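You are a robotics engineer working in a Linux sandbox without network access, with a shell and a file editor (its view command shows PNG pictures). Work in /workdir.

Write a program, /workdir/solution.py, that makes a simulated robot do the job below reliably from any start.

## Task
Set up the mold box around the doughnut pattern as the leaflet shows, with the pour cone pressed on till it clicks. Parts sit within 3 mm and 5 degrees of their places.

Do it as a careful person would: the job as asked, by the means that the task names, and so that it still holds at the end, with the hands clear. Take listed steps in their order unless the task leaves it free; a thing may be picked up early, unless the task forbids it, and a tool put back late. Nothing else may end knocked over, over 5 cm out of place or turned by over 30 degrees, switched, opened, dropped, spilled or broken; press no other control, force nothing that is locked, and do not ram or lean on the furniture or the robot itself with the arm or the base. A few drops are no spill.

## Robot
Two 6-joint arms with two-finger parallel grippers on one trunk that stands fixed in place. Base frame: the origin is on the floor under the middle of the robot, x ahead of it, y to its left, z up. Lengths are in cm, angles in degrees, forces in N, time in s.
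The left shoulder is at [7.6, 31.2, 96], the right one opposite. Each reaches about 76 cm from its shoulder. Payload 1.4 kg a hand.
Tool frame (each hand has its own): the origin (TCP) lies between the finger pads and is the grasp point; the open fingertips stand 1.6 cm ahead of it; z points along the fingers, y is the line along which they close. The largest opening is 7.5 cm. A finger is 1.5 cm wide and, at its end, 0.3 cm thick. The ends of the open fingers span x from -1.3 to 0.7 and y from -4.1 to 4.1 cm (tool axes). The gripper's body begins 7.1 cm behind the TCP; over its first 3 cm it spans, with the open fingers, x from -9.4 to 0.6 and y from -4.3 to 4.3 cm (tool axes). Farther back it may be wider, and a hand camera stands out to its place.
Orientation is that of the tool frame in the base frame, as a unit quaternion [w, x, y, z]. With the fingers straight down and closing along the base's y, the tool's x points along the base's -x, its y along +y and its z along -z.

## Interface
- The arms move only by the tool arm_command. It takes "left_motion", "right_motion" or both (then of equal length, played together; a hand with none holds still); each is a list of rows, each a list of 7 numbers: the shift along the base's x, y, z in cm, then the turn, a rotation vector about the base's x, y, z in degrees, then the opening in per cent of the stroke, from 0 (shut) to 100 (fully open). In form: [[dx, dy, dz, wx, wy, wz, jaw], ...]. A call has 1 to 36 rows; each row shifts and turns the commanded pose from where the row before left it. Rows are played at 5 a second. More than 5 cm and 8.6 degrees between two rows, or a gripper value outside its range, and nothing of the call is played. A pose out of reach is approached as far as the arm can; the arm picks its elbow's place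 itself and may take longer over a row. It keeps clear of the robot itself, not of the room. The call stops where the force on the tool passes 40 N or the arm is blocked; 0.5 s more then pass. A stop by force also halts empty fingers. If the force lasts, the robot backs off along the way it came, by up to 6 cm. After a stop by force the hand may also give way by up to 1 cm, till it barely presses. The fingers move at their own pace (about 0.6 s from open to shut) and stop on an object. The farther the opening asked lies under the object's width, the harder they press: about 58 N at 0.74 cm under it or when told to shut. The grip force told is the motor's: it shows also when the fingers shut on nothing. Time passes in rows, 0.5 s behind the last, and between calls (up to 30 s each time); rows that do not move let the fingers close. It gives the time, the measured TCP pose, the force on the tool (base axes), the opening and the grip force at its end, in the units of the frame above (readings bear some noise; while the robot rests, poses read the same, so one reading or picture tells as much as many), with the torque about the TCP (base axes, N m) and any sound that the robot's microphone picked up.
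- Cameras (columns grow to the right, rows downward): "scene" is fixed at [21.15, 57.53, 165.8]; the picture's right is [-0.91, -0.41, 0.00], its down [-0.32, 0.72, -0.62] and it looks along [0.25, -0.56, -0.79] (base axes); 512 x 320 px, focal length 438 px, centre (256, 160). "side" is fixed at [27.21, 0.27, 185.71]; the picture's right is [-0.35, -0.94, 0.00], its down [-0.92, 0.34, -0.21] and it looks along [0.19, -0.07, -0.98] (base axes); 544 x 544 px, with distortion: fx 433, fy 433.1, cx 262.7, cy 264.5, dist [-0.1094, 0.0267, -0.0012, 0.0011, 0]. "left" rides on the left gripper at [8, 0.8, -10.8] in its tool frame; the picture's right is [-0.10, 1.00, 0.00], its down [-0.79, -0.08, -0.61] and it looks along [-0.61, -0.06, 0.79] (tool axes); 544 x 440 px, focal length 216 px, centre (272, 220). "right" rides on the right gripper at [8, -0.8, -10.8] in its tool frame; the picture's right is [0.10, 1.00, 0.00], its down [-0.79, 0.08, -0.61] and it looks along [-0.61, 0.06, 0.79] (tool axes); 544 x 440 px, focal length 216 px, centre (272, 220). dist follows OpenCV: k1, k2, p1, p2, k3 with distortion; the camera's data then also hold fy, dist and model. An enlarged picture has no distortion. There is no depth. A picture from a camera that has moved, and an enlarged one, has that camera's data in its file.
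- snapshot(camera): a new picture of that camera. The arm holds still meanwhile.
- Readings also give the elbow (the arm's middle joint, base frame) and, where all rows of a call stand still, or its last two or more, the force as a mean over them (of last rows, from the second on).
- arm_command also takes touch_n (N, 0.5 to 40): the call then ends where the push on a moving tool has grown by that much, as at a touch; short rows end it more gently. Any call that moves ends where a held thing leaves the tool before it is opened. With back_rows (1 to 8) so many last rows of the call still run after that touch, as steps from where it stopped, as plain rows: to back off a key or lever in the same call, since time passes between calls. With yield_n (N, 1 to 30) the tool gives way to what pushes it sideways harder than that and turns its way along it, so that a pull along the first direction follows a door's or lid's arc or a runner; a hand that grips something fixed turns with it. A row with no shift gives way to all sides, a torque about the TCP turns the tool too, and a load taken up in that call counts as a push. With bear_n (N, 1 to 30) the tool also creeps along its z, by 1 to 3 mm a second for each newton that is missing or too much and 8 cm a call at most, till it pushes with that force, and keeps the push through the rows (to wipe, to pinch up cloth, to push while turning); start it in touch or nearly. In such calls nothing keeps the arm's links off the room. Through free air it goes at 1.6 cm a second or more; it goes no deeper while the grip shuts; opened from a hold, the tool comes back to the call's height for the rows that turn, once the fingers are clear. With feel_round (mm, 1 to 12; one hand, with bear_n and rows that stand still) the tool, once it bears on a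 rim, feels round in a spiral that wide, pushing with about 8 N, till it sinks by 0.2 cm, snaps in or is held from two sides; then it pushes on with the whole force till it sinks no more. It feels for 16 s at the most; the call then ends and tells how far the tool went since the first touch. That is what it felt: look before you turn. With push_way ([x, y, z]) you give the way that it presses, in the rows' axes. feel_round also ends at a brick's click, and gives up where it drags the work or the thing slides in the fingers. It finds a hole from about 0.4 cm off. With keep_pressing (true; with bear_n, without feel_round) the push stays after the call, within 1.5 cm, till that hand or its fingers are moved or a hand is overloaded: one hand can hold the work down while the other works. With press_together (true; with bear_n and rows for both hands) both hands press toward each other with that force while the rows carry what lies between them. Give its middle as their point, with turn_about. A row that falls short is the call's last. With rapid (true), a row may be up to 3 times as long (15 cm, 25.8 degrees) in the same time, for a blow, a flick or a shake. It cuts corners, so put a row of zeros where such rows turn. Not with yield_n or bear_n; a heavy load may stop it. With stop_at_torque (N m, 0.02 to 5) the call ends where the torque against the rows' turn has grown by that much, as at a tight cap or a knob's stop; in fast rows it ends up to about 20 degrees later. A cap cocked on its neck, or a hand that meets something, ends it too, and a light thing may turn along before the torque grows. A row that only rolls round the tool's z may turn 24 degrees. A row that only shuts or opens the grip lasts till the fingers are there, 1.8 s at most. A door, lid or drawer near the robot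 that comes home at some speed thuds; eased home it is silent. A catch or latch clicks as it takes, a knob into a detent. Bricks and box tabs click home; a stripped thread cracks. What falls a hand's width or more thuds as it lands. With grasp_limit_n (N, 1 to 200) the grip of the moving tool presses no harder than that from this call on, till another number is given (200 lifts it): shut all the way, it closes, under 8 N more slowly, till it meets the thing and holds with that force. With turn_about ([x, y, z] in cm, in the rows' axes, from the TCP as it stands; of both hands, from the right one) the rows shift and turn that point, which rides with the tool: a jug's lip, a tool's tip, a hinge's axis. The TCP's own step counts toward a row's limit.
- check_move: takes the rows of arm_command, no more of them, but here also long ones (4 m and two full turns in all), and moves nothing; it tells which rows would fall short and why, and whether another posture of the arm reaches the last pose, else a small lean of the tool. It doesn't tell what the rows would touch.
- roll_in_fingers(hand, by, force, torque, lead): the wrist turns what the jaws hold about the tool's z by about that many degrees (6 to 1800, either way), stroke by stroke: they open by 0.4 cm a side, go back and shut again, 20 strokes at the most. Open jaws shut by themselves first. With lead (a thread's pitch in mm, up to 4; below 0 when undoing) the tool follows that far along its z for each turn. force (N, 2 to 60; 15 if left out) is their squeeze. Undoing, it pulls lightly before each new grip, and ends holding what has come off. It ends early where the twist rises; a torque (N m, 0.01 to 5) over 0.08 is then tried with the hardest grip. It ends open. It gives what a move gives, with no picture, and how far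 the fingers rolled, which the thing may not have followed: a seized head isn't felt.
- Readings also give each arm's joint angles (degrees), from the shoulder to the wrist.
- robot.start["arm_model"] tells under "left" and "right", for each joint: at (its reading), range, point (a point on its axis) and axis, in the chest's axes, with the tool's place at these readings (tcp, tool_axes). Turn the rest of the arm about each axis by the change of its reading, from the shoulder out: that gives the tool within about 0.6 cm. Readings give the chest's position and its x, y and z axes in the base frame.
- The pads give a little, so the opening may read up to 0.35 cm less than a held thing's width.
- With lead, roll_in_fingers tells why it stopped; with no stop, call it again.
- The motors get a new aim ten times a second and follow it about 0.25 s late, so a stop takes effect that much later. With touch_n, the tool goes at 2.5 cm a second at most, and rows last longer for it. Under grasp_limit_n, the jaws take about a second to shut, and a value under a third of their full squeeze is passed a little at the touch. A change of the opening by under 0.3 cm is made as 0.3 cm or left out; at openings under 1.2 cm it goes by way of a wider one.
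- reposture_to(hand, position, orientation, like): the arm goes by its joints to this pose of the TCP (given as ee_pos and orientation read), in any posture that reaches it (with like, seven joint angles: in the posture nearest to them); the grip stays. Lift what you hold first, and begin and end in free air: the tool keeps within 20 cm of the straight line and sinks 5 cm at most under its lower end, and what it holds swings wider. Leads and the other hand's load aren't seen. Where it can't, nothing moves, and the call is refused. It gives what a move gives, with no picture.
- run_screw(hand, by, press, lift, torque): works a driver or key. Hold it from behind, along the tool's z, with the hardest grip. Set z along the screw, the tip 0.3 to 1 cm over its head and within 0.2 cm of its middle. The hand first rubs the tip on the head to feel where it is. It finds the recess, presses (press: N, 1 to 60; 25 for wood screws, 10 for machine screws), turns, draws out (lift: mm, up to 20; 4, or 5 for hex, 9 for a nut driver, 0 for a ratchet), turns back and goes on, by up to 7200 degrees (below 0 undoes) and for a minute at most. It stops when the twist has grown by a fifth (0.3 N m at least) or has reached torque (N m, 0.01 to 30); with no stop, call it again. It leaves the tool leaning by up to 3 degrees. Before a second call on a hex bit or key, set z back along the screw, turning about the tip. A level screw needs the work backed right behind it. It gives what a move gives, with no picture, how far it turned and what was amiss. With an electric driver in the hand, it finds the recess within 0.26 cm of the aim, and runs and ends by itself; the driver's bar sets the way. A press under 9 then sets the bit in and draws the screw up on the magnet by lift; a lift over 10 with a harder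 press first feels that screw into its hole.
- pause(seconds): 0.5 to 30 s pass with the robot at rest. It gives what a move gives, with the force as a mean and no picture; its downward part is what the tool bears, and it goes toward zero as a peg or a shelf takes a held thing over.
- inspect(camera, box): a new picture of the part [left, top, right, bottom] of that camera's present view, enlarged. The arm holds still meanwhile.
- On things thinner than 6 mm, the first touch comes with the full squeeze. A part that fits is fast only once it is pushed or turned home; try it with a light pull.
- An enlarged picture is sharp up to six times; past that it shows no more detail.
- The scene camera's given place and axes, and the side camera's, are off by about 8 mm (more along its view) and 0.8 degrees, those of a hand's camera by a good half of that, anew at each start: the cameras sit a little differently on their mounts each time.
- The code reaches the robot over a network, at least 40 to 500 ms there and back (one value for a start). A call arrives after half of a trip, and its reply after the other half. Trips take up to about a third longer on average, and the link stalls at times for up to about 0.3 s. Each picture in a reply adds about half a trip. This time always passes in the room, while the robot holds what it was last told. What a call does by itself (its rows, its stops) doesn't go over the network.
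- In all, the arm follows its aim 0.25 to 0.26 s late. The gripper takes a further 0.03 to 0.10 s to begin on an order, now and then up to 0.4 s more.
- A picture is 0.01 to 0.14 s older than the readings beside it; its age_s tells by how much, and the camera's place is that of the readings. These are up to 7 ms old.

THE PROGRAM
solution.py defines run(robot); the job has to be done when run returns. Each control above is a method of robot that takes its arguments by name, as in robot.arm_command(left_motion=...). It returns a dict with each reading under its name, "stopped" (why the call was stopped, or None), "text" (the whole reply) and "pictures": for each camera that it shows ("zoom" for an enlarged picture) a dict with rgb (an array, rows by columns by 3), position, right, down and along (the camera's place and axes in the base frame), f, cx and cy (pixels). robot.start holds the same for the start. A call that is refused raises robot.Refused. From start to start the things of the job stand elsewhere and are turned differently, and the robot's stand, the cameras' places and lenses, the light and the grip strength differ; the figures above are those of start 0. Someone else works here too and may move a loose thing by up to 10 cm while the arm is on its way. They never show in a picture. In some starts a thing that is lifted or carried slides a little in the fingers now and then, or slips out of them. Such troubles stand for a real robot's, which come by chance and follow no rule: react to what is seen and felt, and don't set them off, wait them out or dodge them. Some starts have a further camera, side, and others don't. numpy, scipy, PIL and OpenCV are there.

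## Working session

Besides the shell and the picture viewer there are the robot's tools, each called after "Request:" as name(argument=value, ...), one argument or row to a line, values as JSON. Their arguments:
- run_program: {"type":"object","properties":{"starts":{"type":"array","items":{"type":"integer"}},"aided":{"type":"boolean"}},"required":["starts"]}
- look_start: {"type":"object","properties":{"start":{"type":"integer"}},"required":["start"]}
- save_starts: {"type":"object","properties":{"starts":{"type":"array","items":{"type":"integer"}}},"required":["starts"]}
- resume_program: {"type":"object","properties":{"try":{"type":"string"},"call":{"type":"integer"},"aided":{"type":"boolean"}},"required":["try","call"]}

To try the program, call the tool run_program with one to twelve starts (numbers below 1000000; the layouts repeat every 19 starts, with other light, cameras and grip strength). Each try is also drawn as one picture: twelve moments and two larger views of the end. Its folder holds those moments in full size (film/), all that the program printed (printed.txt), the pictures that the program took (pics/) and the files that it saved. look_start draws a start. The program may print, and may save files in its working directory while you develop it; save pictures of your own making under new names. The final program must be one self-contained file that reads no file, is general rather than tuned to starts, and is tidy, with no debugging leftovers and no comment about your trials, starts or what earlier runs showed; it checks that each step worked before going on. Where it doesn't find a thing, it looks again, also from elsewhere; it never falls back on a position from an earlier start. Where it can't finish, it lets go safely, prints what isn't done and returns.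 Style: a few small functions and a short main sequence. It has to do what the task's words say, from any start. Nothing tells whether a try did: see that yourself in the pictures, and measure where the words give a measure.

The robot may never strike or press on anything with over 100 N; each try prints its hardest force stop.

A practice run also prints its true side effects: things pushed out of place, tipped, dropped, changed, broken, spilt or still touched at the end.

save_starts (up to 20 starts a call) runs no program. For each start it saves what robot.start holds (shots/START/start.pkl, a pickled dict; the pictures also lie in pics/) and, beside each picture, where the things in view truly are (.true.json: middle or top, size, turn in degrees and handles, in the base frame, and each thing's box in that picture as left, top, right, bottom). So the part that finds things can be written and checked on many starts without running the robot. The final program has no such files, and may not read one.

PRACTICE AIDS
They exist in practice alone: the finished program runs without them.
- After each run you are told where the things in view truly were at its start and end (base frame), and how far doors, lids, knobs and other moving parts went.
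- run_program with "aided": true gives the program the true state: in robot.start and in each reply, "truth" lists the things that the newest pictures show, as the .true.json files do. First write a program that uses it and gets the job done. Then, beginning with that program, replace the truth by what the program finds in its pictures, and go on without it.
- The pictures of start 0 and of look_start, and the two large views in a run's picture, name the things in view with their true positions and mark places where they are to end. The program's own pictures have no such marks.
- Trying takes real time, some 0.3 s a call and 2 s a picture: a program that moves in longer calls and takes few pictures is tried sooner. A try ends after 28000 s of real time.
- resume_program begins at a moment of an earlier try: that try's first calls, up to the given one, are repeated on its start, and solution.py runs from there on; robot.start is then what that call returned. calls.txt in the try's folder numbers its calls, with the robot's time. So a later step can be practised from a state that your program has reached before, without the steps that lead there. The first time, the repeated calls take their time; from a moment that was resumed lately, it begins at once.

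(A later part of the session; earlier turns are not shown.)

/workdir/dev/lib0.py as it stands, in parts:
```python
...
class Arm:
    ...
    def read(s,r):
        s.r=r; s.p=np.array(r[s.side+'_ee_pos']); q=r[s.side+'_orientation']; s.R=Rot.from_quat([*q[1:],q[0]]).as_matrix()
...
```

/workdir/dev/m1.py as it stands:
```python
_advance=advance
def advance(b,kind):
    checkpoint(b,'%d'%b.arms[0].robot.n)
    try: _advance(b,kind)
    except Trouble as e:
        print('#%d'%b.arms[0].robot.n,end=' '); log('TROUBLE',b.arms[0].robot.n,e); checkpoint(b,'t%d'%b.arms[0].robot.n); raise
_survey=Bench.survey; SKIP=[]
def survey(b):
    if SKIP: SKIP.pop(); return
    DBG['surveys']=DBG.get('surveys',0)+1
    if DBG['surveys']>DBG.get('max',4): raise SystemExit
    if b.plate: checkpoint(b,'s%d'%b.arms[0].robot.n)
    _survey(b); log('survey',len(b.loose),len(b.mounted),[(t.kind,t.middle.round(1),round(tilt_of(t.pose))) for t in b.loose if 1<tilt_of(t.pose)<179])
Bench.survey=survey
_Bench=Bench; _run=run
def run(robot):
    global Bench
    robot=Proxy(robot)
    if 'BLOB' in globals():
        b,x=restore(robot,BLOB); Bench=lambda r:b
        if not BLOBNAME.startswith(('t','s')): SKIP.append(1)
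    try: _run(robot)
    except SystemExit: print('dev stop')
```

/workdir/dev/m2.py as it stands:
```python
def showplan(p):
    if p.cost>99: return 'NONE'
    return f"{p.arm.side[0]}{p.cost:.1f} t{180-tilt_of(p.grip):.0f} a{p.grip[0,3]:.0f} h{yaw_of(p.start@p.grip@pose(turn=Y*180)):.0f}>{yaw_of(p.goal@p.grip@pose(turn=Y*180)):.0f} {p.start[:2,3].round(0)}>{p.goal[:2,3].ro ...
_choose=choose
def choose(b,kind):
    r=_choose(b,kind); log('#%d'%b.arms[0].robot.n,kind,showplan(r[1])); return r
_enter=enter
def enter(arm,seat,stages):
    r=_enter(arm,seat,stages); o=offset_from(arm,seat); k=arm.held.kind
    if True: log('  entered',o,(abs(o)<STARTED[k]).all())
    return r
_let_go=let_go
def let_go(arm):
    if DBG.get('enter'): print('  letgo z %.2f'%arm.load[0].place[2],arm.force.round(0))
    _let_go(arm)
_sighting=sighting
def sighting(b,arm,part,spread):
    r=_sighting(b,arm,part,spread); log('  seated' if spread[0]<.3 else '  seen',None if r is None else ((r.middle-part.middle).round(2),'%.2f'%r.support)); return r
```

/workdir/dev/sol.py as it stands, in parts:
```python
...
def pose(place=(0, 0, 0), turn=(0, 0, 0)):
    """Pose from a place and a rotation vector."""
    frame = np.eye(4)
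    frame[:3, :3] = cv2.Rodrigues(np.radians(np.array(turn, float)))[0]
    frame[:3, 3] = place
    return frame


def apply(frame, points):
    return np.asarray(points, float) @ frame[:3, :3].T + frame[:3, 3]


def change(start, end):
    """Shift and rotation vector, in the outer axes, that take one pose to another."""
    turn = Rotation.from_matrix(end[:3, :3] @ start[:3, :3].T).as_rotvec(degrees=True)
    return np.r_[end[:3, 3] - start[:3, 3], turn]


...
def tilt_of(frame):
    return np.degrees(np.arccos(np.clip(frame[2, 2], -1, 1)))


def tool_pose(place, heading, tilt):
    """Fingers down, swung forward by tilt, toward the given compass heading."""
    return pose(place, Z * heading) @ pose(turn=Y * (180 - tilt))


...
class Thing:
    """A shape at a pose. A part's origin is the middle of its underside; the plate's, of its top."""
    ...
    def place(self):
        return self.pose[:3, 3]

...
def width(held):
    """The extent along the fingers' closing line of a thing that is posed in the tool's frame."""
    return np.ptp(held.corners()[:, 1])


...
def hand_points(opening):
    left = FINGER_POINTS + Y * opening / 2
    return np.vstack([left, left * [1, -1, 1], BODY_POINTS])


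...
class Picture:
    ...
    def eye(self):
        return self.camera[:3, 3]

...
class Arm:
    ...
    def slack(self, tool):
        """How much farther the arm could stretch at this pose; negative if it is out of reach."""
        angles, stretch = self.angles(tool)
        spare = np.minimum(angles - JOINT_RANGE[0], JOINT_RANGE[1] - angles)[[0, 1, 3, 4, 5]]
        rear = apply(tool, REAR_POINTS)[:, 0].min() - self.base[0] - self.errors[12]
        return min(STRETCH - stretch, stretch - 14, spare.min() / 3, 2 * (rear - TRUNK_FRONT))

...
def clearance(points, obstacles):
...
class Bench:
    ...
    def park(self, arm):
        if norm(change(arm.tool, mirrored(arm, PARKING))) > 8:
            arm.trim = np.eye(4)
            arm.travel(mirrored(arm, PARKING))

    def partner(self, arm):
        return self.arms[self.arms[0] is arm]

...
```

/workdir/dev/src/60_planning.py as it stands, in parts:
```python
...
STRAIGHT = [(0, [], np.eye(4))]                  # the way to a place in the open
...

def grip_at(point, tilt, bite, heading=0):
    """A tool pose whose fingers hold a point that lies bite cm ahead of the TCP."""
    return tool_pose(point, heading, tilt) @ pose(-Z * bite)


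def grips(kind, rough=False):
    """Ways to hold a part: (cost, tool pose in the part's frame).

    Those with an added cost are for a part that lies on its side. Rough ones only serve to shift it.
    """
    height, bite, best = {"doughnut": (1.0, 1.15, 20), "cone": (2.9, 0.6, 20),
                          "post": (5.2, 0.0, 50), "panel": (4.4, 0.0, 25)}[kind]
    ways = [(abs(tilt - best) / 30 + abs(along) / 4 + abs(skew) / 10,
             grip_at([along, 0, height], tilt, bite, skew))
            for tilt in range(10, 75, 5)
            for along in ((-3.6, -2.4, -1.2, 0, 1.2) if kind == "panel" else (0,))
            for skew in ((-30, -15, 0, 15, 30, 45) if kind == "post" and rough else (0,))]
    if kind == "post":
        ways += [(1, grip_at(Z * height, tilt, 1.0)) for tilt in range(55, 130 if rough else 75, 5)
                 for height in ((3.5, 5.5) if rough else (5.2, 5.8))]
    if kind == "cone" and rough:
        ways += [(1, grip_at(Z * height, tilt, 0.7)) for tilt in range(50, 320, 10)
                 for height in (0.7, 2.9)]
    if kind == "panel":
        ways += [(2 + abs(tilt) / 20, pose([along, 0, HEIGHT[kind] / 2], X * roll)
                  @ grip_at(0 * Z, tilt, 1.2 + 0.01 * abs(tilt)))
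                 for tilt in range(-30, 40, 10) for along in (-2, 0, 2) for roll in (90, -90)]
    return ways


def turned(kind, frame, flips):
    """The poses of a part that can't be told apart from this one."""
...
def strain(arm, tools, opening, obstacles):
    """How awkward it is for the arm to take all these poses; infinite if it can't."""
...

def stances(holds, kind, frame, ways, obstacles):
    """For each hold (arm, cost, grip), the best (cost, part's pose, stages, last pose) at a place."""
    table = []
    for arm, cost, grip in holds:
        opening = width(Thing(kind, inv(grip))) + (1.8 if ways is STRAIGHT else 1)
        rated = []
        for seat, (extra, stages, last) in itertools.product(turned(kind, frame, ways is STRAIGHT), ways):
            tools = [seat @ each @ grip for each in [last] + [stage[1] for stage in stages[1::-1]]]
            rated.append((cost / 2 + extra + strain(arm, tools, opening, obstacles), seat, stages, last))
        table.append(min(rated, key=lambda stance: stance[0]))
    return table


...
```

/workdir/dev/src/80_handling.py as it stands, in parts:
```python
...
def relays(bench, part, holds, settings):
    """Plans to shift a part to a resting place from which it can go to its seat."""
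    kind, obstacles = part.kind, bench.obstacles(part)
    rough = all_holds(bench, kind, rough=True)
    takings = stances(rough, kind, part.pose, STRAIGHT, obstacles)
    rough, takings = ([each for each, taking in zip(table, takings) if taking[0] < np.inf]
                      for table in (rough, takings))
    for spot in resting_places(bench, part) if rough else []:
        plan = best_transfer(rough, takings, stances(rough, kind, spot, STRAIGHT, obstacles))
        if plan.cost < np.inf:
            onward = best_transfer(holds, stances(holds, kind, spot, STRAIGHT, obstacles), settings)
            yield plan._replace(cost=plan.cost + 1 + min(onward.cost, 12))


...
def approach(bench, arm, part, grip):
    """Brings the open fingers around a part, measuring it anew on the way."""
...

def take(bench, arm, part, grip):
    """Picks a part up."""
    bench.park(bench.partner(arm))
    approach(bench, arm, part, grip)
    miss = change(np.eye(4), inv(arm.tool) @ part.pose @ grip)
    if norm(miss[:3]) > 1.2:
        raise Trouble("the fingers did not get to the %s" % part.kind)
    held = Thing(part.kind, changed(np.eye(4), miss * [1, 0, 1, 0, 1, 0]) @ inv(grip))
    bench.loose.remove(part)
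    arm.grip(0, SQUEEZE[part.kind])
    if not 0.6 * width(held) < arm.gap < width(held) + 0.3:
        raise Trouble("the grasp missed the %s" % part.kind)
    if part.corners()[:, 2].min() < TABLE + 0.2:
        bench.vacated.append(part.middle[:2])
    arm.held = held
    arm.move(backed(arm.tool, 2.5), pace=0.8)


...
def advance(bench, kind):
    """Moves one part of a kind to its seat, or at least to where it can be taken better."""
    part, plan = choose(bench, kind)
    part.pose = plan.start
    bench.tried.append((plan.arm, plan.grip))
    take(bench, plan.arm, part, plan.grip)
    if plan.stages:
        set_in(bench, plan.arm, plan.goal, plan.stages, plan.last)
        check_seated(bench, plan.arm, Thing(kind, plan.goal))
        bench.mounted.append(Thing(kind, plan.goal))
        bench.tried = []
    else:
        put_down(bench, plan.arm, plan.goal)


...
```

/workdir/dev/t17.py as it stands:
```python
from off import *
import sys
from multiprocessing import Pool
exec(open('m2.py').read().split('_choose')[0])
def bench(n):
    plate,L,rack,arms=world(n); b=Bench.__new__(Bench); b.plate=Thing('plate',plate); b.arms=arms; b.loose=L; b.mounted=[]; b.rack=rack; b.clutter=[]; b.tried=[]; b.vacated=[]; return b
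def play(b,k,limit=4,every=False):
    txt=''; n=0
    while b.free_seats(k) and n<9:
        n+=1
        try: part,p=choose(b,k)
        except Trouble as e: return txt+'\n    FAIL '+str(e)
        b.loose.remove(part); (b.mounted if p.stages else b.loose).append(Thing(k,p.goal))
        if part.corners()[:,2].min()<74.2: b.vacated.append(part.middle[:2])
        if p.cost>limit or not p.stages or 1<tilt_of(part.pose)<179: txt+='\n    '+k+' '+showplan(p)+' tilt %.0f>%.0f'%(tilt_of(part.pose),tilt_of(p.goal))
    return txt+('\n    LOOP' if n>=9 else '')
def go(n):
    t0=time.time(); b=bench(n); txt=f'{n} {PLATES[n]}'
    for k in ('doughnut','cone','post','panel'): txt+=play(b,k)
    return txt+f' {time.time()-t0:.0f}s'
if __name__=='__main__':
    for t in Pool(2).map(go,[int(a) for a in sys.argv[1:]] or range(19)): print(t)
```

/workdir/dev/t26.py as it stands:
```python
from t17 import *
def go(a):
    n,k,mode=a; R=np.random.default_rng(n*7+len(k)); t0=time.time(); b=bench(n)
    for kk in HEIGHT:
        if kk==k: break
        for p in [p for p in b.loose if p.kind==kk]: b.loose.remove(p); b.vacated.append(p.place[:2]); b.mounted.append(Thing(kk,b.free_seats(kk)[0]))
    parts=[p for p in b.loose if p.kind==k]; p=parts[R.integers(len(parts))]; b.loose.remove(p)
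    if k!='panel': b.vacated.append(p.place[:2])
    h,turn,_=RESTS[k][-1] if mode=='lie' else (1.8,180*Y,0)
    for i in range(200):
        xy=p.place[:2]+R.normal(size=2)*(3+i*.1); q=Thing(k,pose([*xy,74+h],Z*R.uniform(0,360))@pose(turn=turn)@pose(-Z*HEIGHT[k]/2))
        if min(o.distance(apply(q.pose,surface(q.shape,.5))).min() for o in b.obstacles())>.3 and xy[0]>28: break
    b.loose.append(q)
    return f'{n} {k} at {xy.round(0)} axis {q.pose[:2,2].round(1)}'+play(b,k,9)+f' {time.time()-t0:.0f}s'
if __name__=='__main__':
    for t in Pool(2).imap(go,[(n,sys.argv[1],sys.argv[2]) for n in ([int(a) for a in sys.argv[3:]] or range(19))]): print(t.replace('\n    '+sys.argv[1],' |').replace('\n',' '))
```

```bash
cd /workdir/dev; python3 - <<'E'
def sub(f,a,b):
    s=open(f).read(); assert a in s,(f,a); open(f,'w').write(s.replace(a,b))
sub('src/60_planning.py','''    ways = [(abs(tilt - best) / 30 + abs(along) / 4 + abs(skew) / 10,
             grip_at([along, 0, height], tilt, bite, skew))
            for tilt in range(10, 75, 5)
            for along in ((-3.6, -2.4, -1.2, 0, 1.2) if kind == "panel" else (0,))
            for skew in ((-30, -15, 0, 15, 30, 45) if kind == "post" and rough else (0,))]
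''','''    ways = [(abs(tilt - best) / 30 + abs(along) / 4, grip_at([along, 0, height], tilt, bite))
            for tilt in range(10, 75, 5)
            for along in ((-3.6, -2.4, -1.2, 0, 1.2) if kind == "panel" else (0,))]
''')
sub('src/60_planning.py','''def grip_at(point, tilt, bite, heading=0):''','''def grip_at(point, tilt, bite):''')
sub('src/60_planning.py','''tool_pose(point, heading, tilt) @ pose(-Z * bite)''','''tool_pose(point, 0, tilt) @ pose(-Z * bite)''')
sub('src/60_planning.py','''        ways += [(1, grip_at(Z * height, tilt, 1.0)) for tilt in range(55, 130 if rough else 75, 5)
                 for height in ((3.5, 5.5) if rough else (5.2, 5.8))]
''','''        ways += [(1, grip_at(Z * height, tilt, 1.0)) for tilt in range(55, 75, 5) for height in (5.2, 5.8)]
    if kind == "post" and rough:
        ways += [(1, grip_at(Z * 3.5, tilt, 1.0)) for tilt in range(80, 145, 10)]
''')
sub('src/60_planning.py','''def stances(holds, kind, frame, ways, obstacles):
    """For each hold (arm, cost, grip), the best (cost, part's pose, stages, last pose) at a place."""
    table = []
    for arm, cost, grip in holds:
        opening = width(Thing(kind, inv(grip))) + (1.8 if ways is STRAIGHT else 1)
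        rated = []
        for seat, (extra, stages, last) in itertools.product(turned(kind, frame, ways is STRAIGHT), ways):
            tools = [seat @ each @ grip for each in [last] + [stage[1] for stage in stages[1::-1]]]
            rated.append((cost / 2 + extra + strain(arm, tools, opening, obstacles), seat, stages, last))
''','''def stances(holds, kind, frame, ways, obstacles, skews=(0,)):
    """For each hold (arm, cost, grip), the best (cost, part's pose, stages, last pose) at a place.

    With skews, the fingers may come at an angle and turn the part straight as they shut.
    """
    table, middle = [], Thing(kind, frame).middle
    frames = [(abs(skew) / 12, each) for skew in skews
              for each in turned(kind, pose(middle, Z * skew) @ pose(-middle) @ frame, ways is STRAIGHT)]
    for arm, cost, grip in holds:
        opening = width(Thing(kind, inv(grip))) + (1.8 if ways is STRAIGHT else 1)
        rated = []
        for (skew, seat), (extra, stages, last) in itertools.product(frames, ways):
            tools = [seat @ each @ grip for each in [last] + [stage[1] for stage in stages[1::-1]]]
            effort = strain(arm, tools, opening + skew, obstacles)
            rated.append((cost / 2 + skew + extra + effort, seat, stages, last))
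''')
sub('src/80_handling.py','''    takings = stances(rough, kind, part.pose, STRAIGHT, obstacles)
''','''    skews = {"post": (0, 15, -15, 30, -30), "panel": (0, 8, -8)}.get(kind, (0,))
    if kind == "post" and 45 < tilt_of(part.pose) < 135:
        skews += (45, -45)
    takings = stances(rough, kind, part.pose, STRAIGHT, obstacles, skews)
''')
sub('src/80_handling.py','''def take(bench, arm, part, grip):
    """Picks a part up."""
    bench.park(bench.partner(arm))
    approach(bench, arm, part, grip)
    miss = change(np.eye(4), inv(arm.tool) @ part.pose @ grip)
''','''def take(bench, part, plan):
    """Picks a part up."""
    arm, grip, reach = plan.arm, plan.grip, inv(part.pose) @ plan.start @ plan.grip
    bench.park(bench.partner(arm))
    approach(bench, arm, part, reach)
    miss = change(np.eye(4), inv(arm.tool) @ part.pose @ reach)
''')
sub('src/80_handling.py','''    part.pose = plan.start
''','')
sub('src/80_handling.py','''    take(bench, plan.arm, part, plan.grip)''','''    take(bench, part, plan)''')
sub('src/60_planning.py','''                 for height in (0.7, 2.9)]
''','''                 for height in (0.7, 2.9)]
        ways += [(2, pose(Z * 1.8, X * 90) @ grip_at(0 * Z, 0, 0.7))]
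''')
E
./build.sh debug.py m2.py m1.py
export OMP_NUM_THREADS=1; python3 t17.py 0 18; timeout 200 python3 t26.py post lie 9 11 14 17 18; timeout 340 python3 t26.py cone lie
```

```text
0 (52.8, 5.5)
    post l4.6 t55 a-1 h-32>-20 [66.  3.]>[50. 17.] RELAY tilt 0>0
    panel l4.9 t55 a0 h-23>-90 [55. 24.]>[59.  5.] L4 tilt 0>0 30s
18 (57.8, -9.5)
    post l5.1 t50 a0 h10>-70 [64.  4.]>[ 40. -14.] RELAY tilt 0>0
    panel r9.2 t55 a0 h6>90 [54. 13.]>[ 64. -10.] L12 tilt 0>0 28s
9 post at [ 68. -16.] axis [-0.3  1. ]     FAIL the post is out of reach 7s
11 post at [ 68. -24.] axis [-0.8 -0.6] | r8.6 t130 a-1 h40>60 [ 66. -26.]>[29. 10.] RELAY tilt 90>90 | l3.0 t65 a-1 h-120>0 [33. 16.]>[42.  4.] tilt 90>0 9s
14 post at [64. -6.] axis [-0.3  1. ]     FAIL the post is out of reach 7s
17 post at [65.  6.] axis [0.4 0.9]     FAIL the post is out of reach 7s
18 post at [67.  2.] axis [-0.8  0.6]     FAIL the post is out of reach 6s
0 cone at [44. -8.] axis [ 1.  -0.1] | r5.7 t90 a-1 h-9>0 [42. -8.]>[ 41. -25.] RELAY tilt 79>79 | r1.8 t60 a-1 h0>30 [ 41. -25.]>[53.  6.] tilt 79>0 6s
1 cone at [ 39. -29.] axis [-0.8 -0.6] | r5.5 t90 a1 h37>135 [ 40. -28.]>[ 39. -13.] RELAY tilt 79>79 | r1.9 t45 a-0 h-45>30 [ 39. -13.]>[48.  0.] tilt 79>0 6s
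2 cone at [ 63. -37.] axis [-0.2  1. ] | r4.4 t65 a-1 h95>45 [ 63. -39.]>[ 48. -10.] tilt 79>0 6s
3 cone at [ 58. -28.] axis [0.2 1. ] | r4.2 t65 a-1 h72>30 [ 57. -30.]>[48.  0.] tilt 79>0 8s
4 cone at [ 45. -22.] axis [-0.7  0.7] | r5.8 t80 a1 h-44>90 [ 46. -23.]>[ 42. -22.] RELAY tilt 79>79 | r2.0 t45 a-0 h-90>30 [ 42. -22.]>[ 48. -10.] tilt 79>0 7s
5 cone at [ 46. -18.] axis [0.6 0.7] | r5.8 t120 a-1 h49>90 [ 45. -19.]>[ 38. -17.] RELAY tilt 79>79 | r2.1 t60 a-1 h90>30 [ 38. -17.]>[48.  0.] tilt 79>0 6s
6 cone at [44. -8.] axis [-0.1  1. ] | r2.2 t60 a-1 h98>15 [ 44. -10.]>[58.  0.] tilt 79>0 1s
7 cone at [ 53. -22.] axis [-0.5  0.9] | r2.1 t45 a-0 h119>45 [ 54. -24.]>[48.  6.] tilt 79>0 1s
8 cone at [ 33. -10.] axis [0.9 0.3] | r1.8 t55 a-0 h20>30 [ 31. -10.]>[53.  6.] tilt 79>0 1s
9 cone at [30. -1.] axis [-1.  -0.1] | r4.4 t80 a1 h5>90 [32. -1.]>[30.  1.] RELAY tilt 79>79 | l1.9 t60 a-1 h-90>-30 [30.  1.]>[48.  6.] tilt 79>0 7s
10 cone at [ 50. -14.] axis [-0.4 -0.9] | r6.0 t80 a1 h66>90 [ 51. -12.]>[ 42. -26.] RELAY tilt 79>79 | r2.0 t45 a-0 h-90>30 [ 42. -26.]>[53.  6.] tilt 79>0 6s
11 cone at [33. 16.] axis [ 0.8 -0.5] | l2.3 t65 a-1 h-32>-45 [31. 17.]>[48. 10.] tilt 79>0 1s
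12 cone at [29. -8.] axis [-0.4 -0.9] | l2.6 t65 a-1 h-112>-30 [29. -6.]>[48.  0.] tilt 79>0 1s
13 cone at [48. -9.] axis [0.1 1. ] | r4.4 t80 a-1 h81>45 [ 48. -10.]>[ 40. -24.] RELAY tilt 79>79 | r1.9 t55 a-0 h45>30 [ 40. -24.]>[53.  6.] tilt 79>0 8s
14 cone at [ 58. -20.] axis [ 0.4 -0.9] | r5.3 t65 a-1 h-57>30 [ 57. -19.]>[53.  6.] tilt 79>0 6s
15 cone at [71. -9.] axis [ 0. -1.]     FAIL the cone is out of reach 1s
16 cone at [ 38. -23.] axis [ 0.9 -0.3] | r4.9 t120 a-1 h-15>45 [ 37. -22.]>[36. 16.] RELAY tilt 79>79 | l2.0 t55 a-0 h45>-30 [36. 16.]>[48.  0.] tilt 79>0 7s
17 cone at [ 55. -17.] axis [0.2 1. ] | r5.5 t65 a-1 h73>30 [ 55. -18.]>[53.  6.] tilt 79>0 7s
18 cone at [ 53. -35.] axis [-0.3  0.9] | r2.2 t45 a-0 h110>30 [ 53. -37.]>[ 58. -10.] tilt 79>0 1s
```

```bash
cd /workdir/dev; cat > t27.py <<'E'
from t17 import *
b=bench(14); a=b.arms[1]; print(a.base)
for head in (22,40,62,77,92):
    print(head,[round(float(a.slack(tool_pose([64,-6,75.8],head,t))),1) for t in (0,10,20,30,40,50)],[round(float(clearance(apply(grip_at([64,-6,75],t,1.0),hand_points(7.5)),[])),1) for t in (0,10,20,30,40,50)])
E
python3 t27.py
```

```text
[  6.02 -29.98  95.99]
22 [-13.9, -9.7, -5.4, -1.3, 2.7, 6.2] [0.8, 0.7, 0.6, 0.6, 0.5, -0.5]
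40 [-13.7, -9.7, -5.6, -1.6, 2.1, 5.5] [0.8, 0.7, 0.6, 0.6, 0.5, -0.5]
62 [-12.9, -9.6, -6.3, -3.2, -0.1, 2.6] [0.8, 0.7, 0.6, 0.6, 0.5, -0.5]
77 [-12.1, -9.6, -7.1, -4.8, -2.6, -0.6] [0.8, 0.7, 0.6, 0.6, 0.5, -0.5]
92 [-11.1, -9.5, -8.1, -6.8, -5.8, -4.9] [0.8, 0.7, 0.6, 0.6, 0.5, -0.5]
```

```bash
cd /workdir/dev; ls; wc -l src/*.py; cat build.sh; cat src/00*.py src/10*.py src/20*.py
```

```text
base.py
blob.py
build.sh
cal.pkl
ck.sh
debug.py
kin.py
lib0.py
log0.pkl
m1.py
m2.py
m3.py
m4.py
m5.py
m6.py
m7.py
m8.py
m9.py
m_survey.py
off.py
rep.py
sol.py
src
src_ctx4
t1.py
t10.py
t11.py
t12.py
t13.py
t14.py
t15.py
t16.py
t17.py
t18.py
t19.py
t2.py
t20.py
t21.py
t22.py
t23.py
t24.py
t25.py
t26.py
t27.py
t3.py
t4.py
t5.py
t6.py
t7.py
t8.py
t9.py
vis0.py
   90 src/10_geometry.py
  126 src/20_shapes.py
  218 src/30_vision.py
  228 src/40_arm.py
  176 src/50_finding.py
  150 src/60_planning.py
  169 src/70_bench.py
  242 src/80_handling.py
   35 src/90_main.py
 1434 total
#!/bin/bash
# usage: build.sh [extra files appended for development]
cd /workdir/dev; cat src/*.py "$@" > /workdir/solution.py; cat src/*.py > sol.py; python3 -m py_compile /workdir/solution.py
"""Sets up the mold box: doughnut, pour cone, four corner posts, four panels.

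Everything is measured with the hand cameras, by fitting the parts' outlines to the pictures.
The base plate doubles as the target against which each arm is calibrated. The tight fits are
entered edge first, so that the soft wrist can slide them home. Units: cm, degrees, N.
"""
import itertools
from collections import namedtuple

import cv2
import numpy as np
from numpy.linalg import inv, norm
from scipy.optimize import least_squares
from scipy.spatial import ConvexHull
from scipy.spatial.transform import Rotation

X, Y, Z = np.eye(3)
TABLE = 74.0                    # height given to the table; the calibration absorbs any difference
PLATE_TOP = 2.2
SOCKET_DEPTH = 1.4
SOCKET_OFFSET = 6.0
PIN_SHOULDER = 1.8
PIN_TIP = 2.75
RACK_FLOOR = 0.5
RACK_TOP = 1.7
RACK_PITCH = 3.6
HEIGHT = {"doughnut": 1.8, "cone": 3.6, "post": 7.0, "panel": 5.6}
PANEL_THICKNESS = 0.5


class Trouble(Exception):
    """A step did not work out."""


# ---------------------------------------------------------------- poses (4 x 4 matrices)

def pose(place=(0, 0, 0), turn=(0, 0, 0)):
    """Pose from a place and a rotation vector."""
    frame = np.eye(4)
    frame[:3, :3] = cv2.Rodrigues(np.radians(np.array(turn, float)))[0]
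    frame[:3, 3] = place
    return frame


def apply(frame, points):
    return np.asarray(points, float) @ frame[:3, :3].T + frame[:3, 3]


def change(start, end):
    """Shift and rotation vector, in the outer axes, that take one pose to another."""
    turn = Rotation.from_matrix(end[:3, :3] @ start[:3, :3].T).as_rotvec(degrees=True)
    return np.r_[end[:3, 3] - start[:3, 3], turn]


def changed(frame, step):
    """Inverse of change()."""
    result = pose(turn=step[3:]) @ frame
    result[:3, 3] = frame[:3, 3] + step[:3]
    return result


def between(start, end, count):
    """So many poses that lead evenly from one pose up to and including another."""
    return [changed(start, change(start, end) * (k + 1) / count) for k in range(count)]


def raised(frame, height):
    return pose(Z * height) @ frame


def backed(tool, distance):
    """The tool drawn back from what is between its fingers, as steeply upward as they allow."""
    across = tool[:3, 1]
    way = Z - across * across[2] if abs(across[2]) < 0.9 else -tool[:3, 2]
    return pose(way / norm(way) * distance) @ tool


def yaw_of(frame):
    return np.degrees(np.arctan2(frame[1, 0], frame[0, 0]))


def tilt_of(frame):
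    return np.degrees(np.arccos(np.clip(frame[2, 2], -1, 1)))


def tool_pose(place, heading, tilt):
    """Fingers down, swung forward by tilt, toward the given compass heading."""
    return pose(place, Z * heading) @ pose(turn=Y * (180 - tilt))


# ---------------------------------------------------------------- shapes (lists of convex solids)

class Solid:
    def __init__(self, corners):
        hull = ConvexHull(corners)
        self.corners = hull.points[hull.vertices]
        self.planes = np.unique(hull.equations.round(4), axis=0)


def box(xs, ys, zs):
    return Solid(list(itertools.product(xs, ys, zs)))


def lathe(*profile):
    angles = np.linspace(0, 2 * np.pi, 32, endpoint=False)
    return Solid([(r * np.cos(a), r * np.sin(a), z) for r, z in profile for a in angles])


def finger(side):
    """Sections along a finger: z, its far and near edge in x, its thickness."""
    sections = [(1.6, -0.6, 0.62, 0.28), (0.0, -2.0, 0.66, 0.55), (-2.6, -4.4, 0.72, 1.2),
                (-5.4, -10.0, 0.9, 2.3), (-7.1, -10.0, 0.9, 2.3)]
    rings = [[(x, side * y, z) for x in (far, near) for y in (0, thick)]
             for z, far, near, thick in sections]
    return [Solid(a + b) for a, b in zip(rings, rings[1:])]


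CORNERS = [(1, 1), (1, -1), (-1, 1), (-1, -1)]
SHAPES = {
    "doughnut": [lathe(*[(1.9 + 0.9 * np.sin(a), 0.9 - 0.9 * np.cos(a))
                         for a in np.linspace(0, np.pi, 9)])],
    "cone": [lathe((1.1, 0), (1.1, 1.3)), lathe((1.1, 1.3), (1.6, 2.5), (1.6, 3.6))],
    "post": [box((-0.5, 0.5), (-0.5, 0.5), (0.03, 6.96))]
            + [box((0.32 * i, 0.98 * i), (0.32 * j, 0.98 * j), (0.03, 6.96)) for i, j in CORNERS],
    "panel": [Solid([(i * x, j * 0.25, z) for i, j in CORNERS
                     for x, z in ((5.25, 0), (5.45, 0.2), (5.45, 5.4), (5.25, 5.6))])],
    "plate": [box((-8.5, 8.5), (-8.5, 8.5), (-0.001, 0))]
             + [box(SOCKET_OFFSET * i + np.array([-1.035, 1.035]),
                    SOCKET_OFFSET * j + np.array([-1.035, 1.035]), (-0.001, 0)) for i, j in CORNERS],
    "pin": [lathe((0.8, 0), (0.8, PIN_SHOULDER), (0.3, PIN_TIP))],
    "rack": [box((-4.5, 4.5), (-7, 7), (0, RACK_TOP))],
    "clutter": [box((-0.6, 0.6), (-0.6, 0.6), (0, 3.3))],
    "left finger": finger(1),
    "right finger": finger(-1),
    "palm": [box((-10, 1), (-4.5, 4.5), (-16, -6.3))],
    "camera": [box((7.0, 10.6), (-2.2, 2.2), (-13.5, -10.0)), box((1, 7), (-1.3, 1.3), (-13, -11))],
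    "slab": [box((-8.5, 8.5), (-8.5, 8.5), (-PLATE_TOP, 0))],
}


class Thing:
    """A shape at a pose. A part's origin is the middle of its underside; the plate's, of its top."""

    def __init__(self, kind, frame, shape=None):
        self.kind, self.pose = kind, frame
        self.shape = SHAPES[kind] if shape is None else shape
        self.radius = max(norm(solid.corners, axis=1).max() for solid in self.shape)

    @property
    def place(self):
        return self.pose[:3, 3]

    @property
    def middle(self):
        return apply(self.pose, Z * HEIGHT.get(self.kind, 0) / 2)

    def moved(self, motion):
        return Thing(self.kind, motion @ self.pose, self.shape)

    def corners(self):
        return apply(self.pose, np.vstack([solid.corners for solid in self.shape]))

    def blocks(self, eye, points, margin=0.0, reach=1.0):
        """Which sight lines from the eye to the points (or reach times as far) hit this thing."""
        inward = inv(self.pose)
        eye = apply(inward, eye)
        rays = apply(inward, points) - eye
        hit = np.zeros(len(rays), bool)
        for solid in self.shape:
            slope = rays @ solid.planes[:, :3].T + 1e-12
            cross = (margin - solid.planes[:, :3] @ eye - solid.planes[:, 3]) / slope
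            enter = np.where(slope < 0, cross, 0).max(1)
            hit |= np.maximum(enter, 0) < np.where(slope > 0, cross, reach).min(1)
        return hit

    def distance(self, points):
        """A lower bound of the distance to the points; negative inside."""
        local = apply(inv(self.pose), points)
        return np.min([(local @ solid.planes[:, :3].T + solid.planes[:, 3]).max(-1)
                       for solid in self.shape], 0)


def gripper(tool, opening):
    return [Thing("left finger", tool @ pose(Y * opening / 2)),
            Thing("right finger", tool @ pose(-Y * opening / 2)), Thing("palm", tool)]



def width(held):
    """The extent along the fingers' closing line of a thing that is posed in the tool's frame."""
    return np.ptp(held.corners()[:, 1])


def surface(shape, spacing):
    """Points that cover a shape: its solids' corners, and points on the lines between them."""
    points = []
    for solid in shape:
        corners = solid.corners[::max(1, len(solid.corners) // 16)]
        for a, b in itertools.combinations(corners, 2):
            points += list(np.linspace(a, b, int(norm(a - b) / spacing) + 2))
    points = np.array(points)
    return points[np.unique(np.rint(points / spacing), axis=0, return_index=True)[1]]


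FINGER_POINTS = np.vstack([surface(finger(1)[:2], 0.45), surface(finger(1)[2:], 0.9)])
FINGER_POINTS[:, 2] = np.minimum(FINGER_POINTS[:, 2], 1.15)      # the very tips may touch things
BODY_POINTS = np.vstack([surface(SHAPES["palm"], 1.4), surface(SHAPES["camera"], 0.8) + 0.6 * X])
REAR_POINTS = np.vstack([solid.corners for solid in SHAPES["palm"] + SHAPES["camera"]]
                        + [box((-7.5, -1.5), (-3, 3), (-26, -20)).corners])


def hand_points(opening):
    left = FINGER_POINTS + Y * opening / 2
    return np.vstack([left, left * [1, -1, 1], BODY_POINTS])

cat: 'src/00*.py': No such file or directory
```

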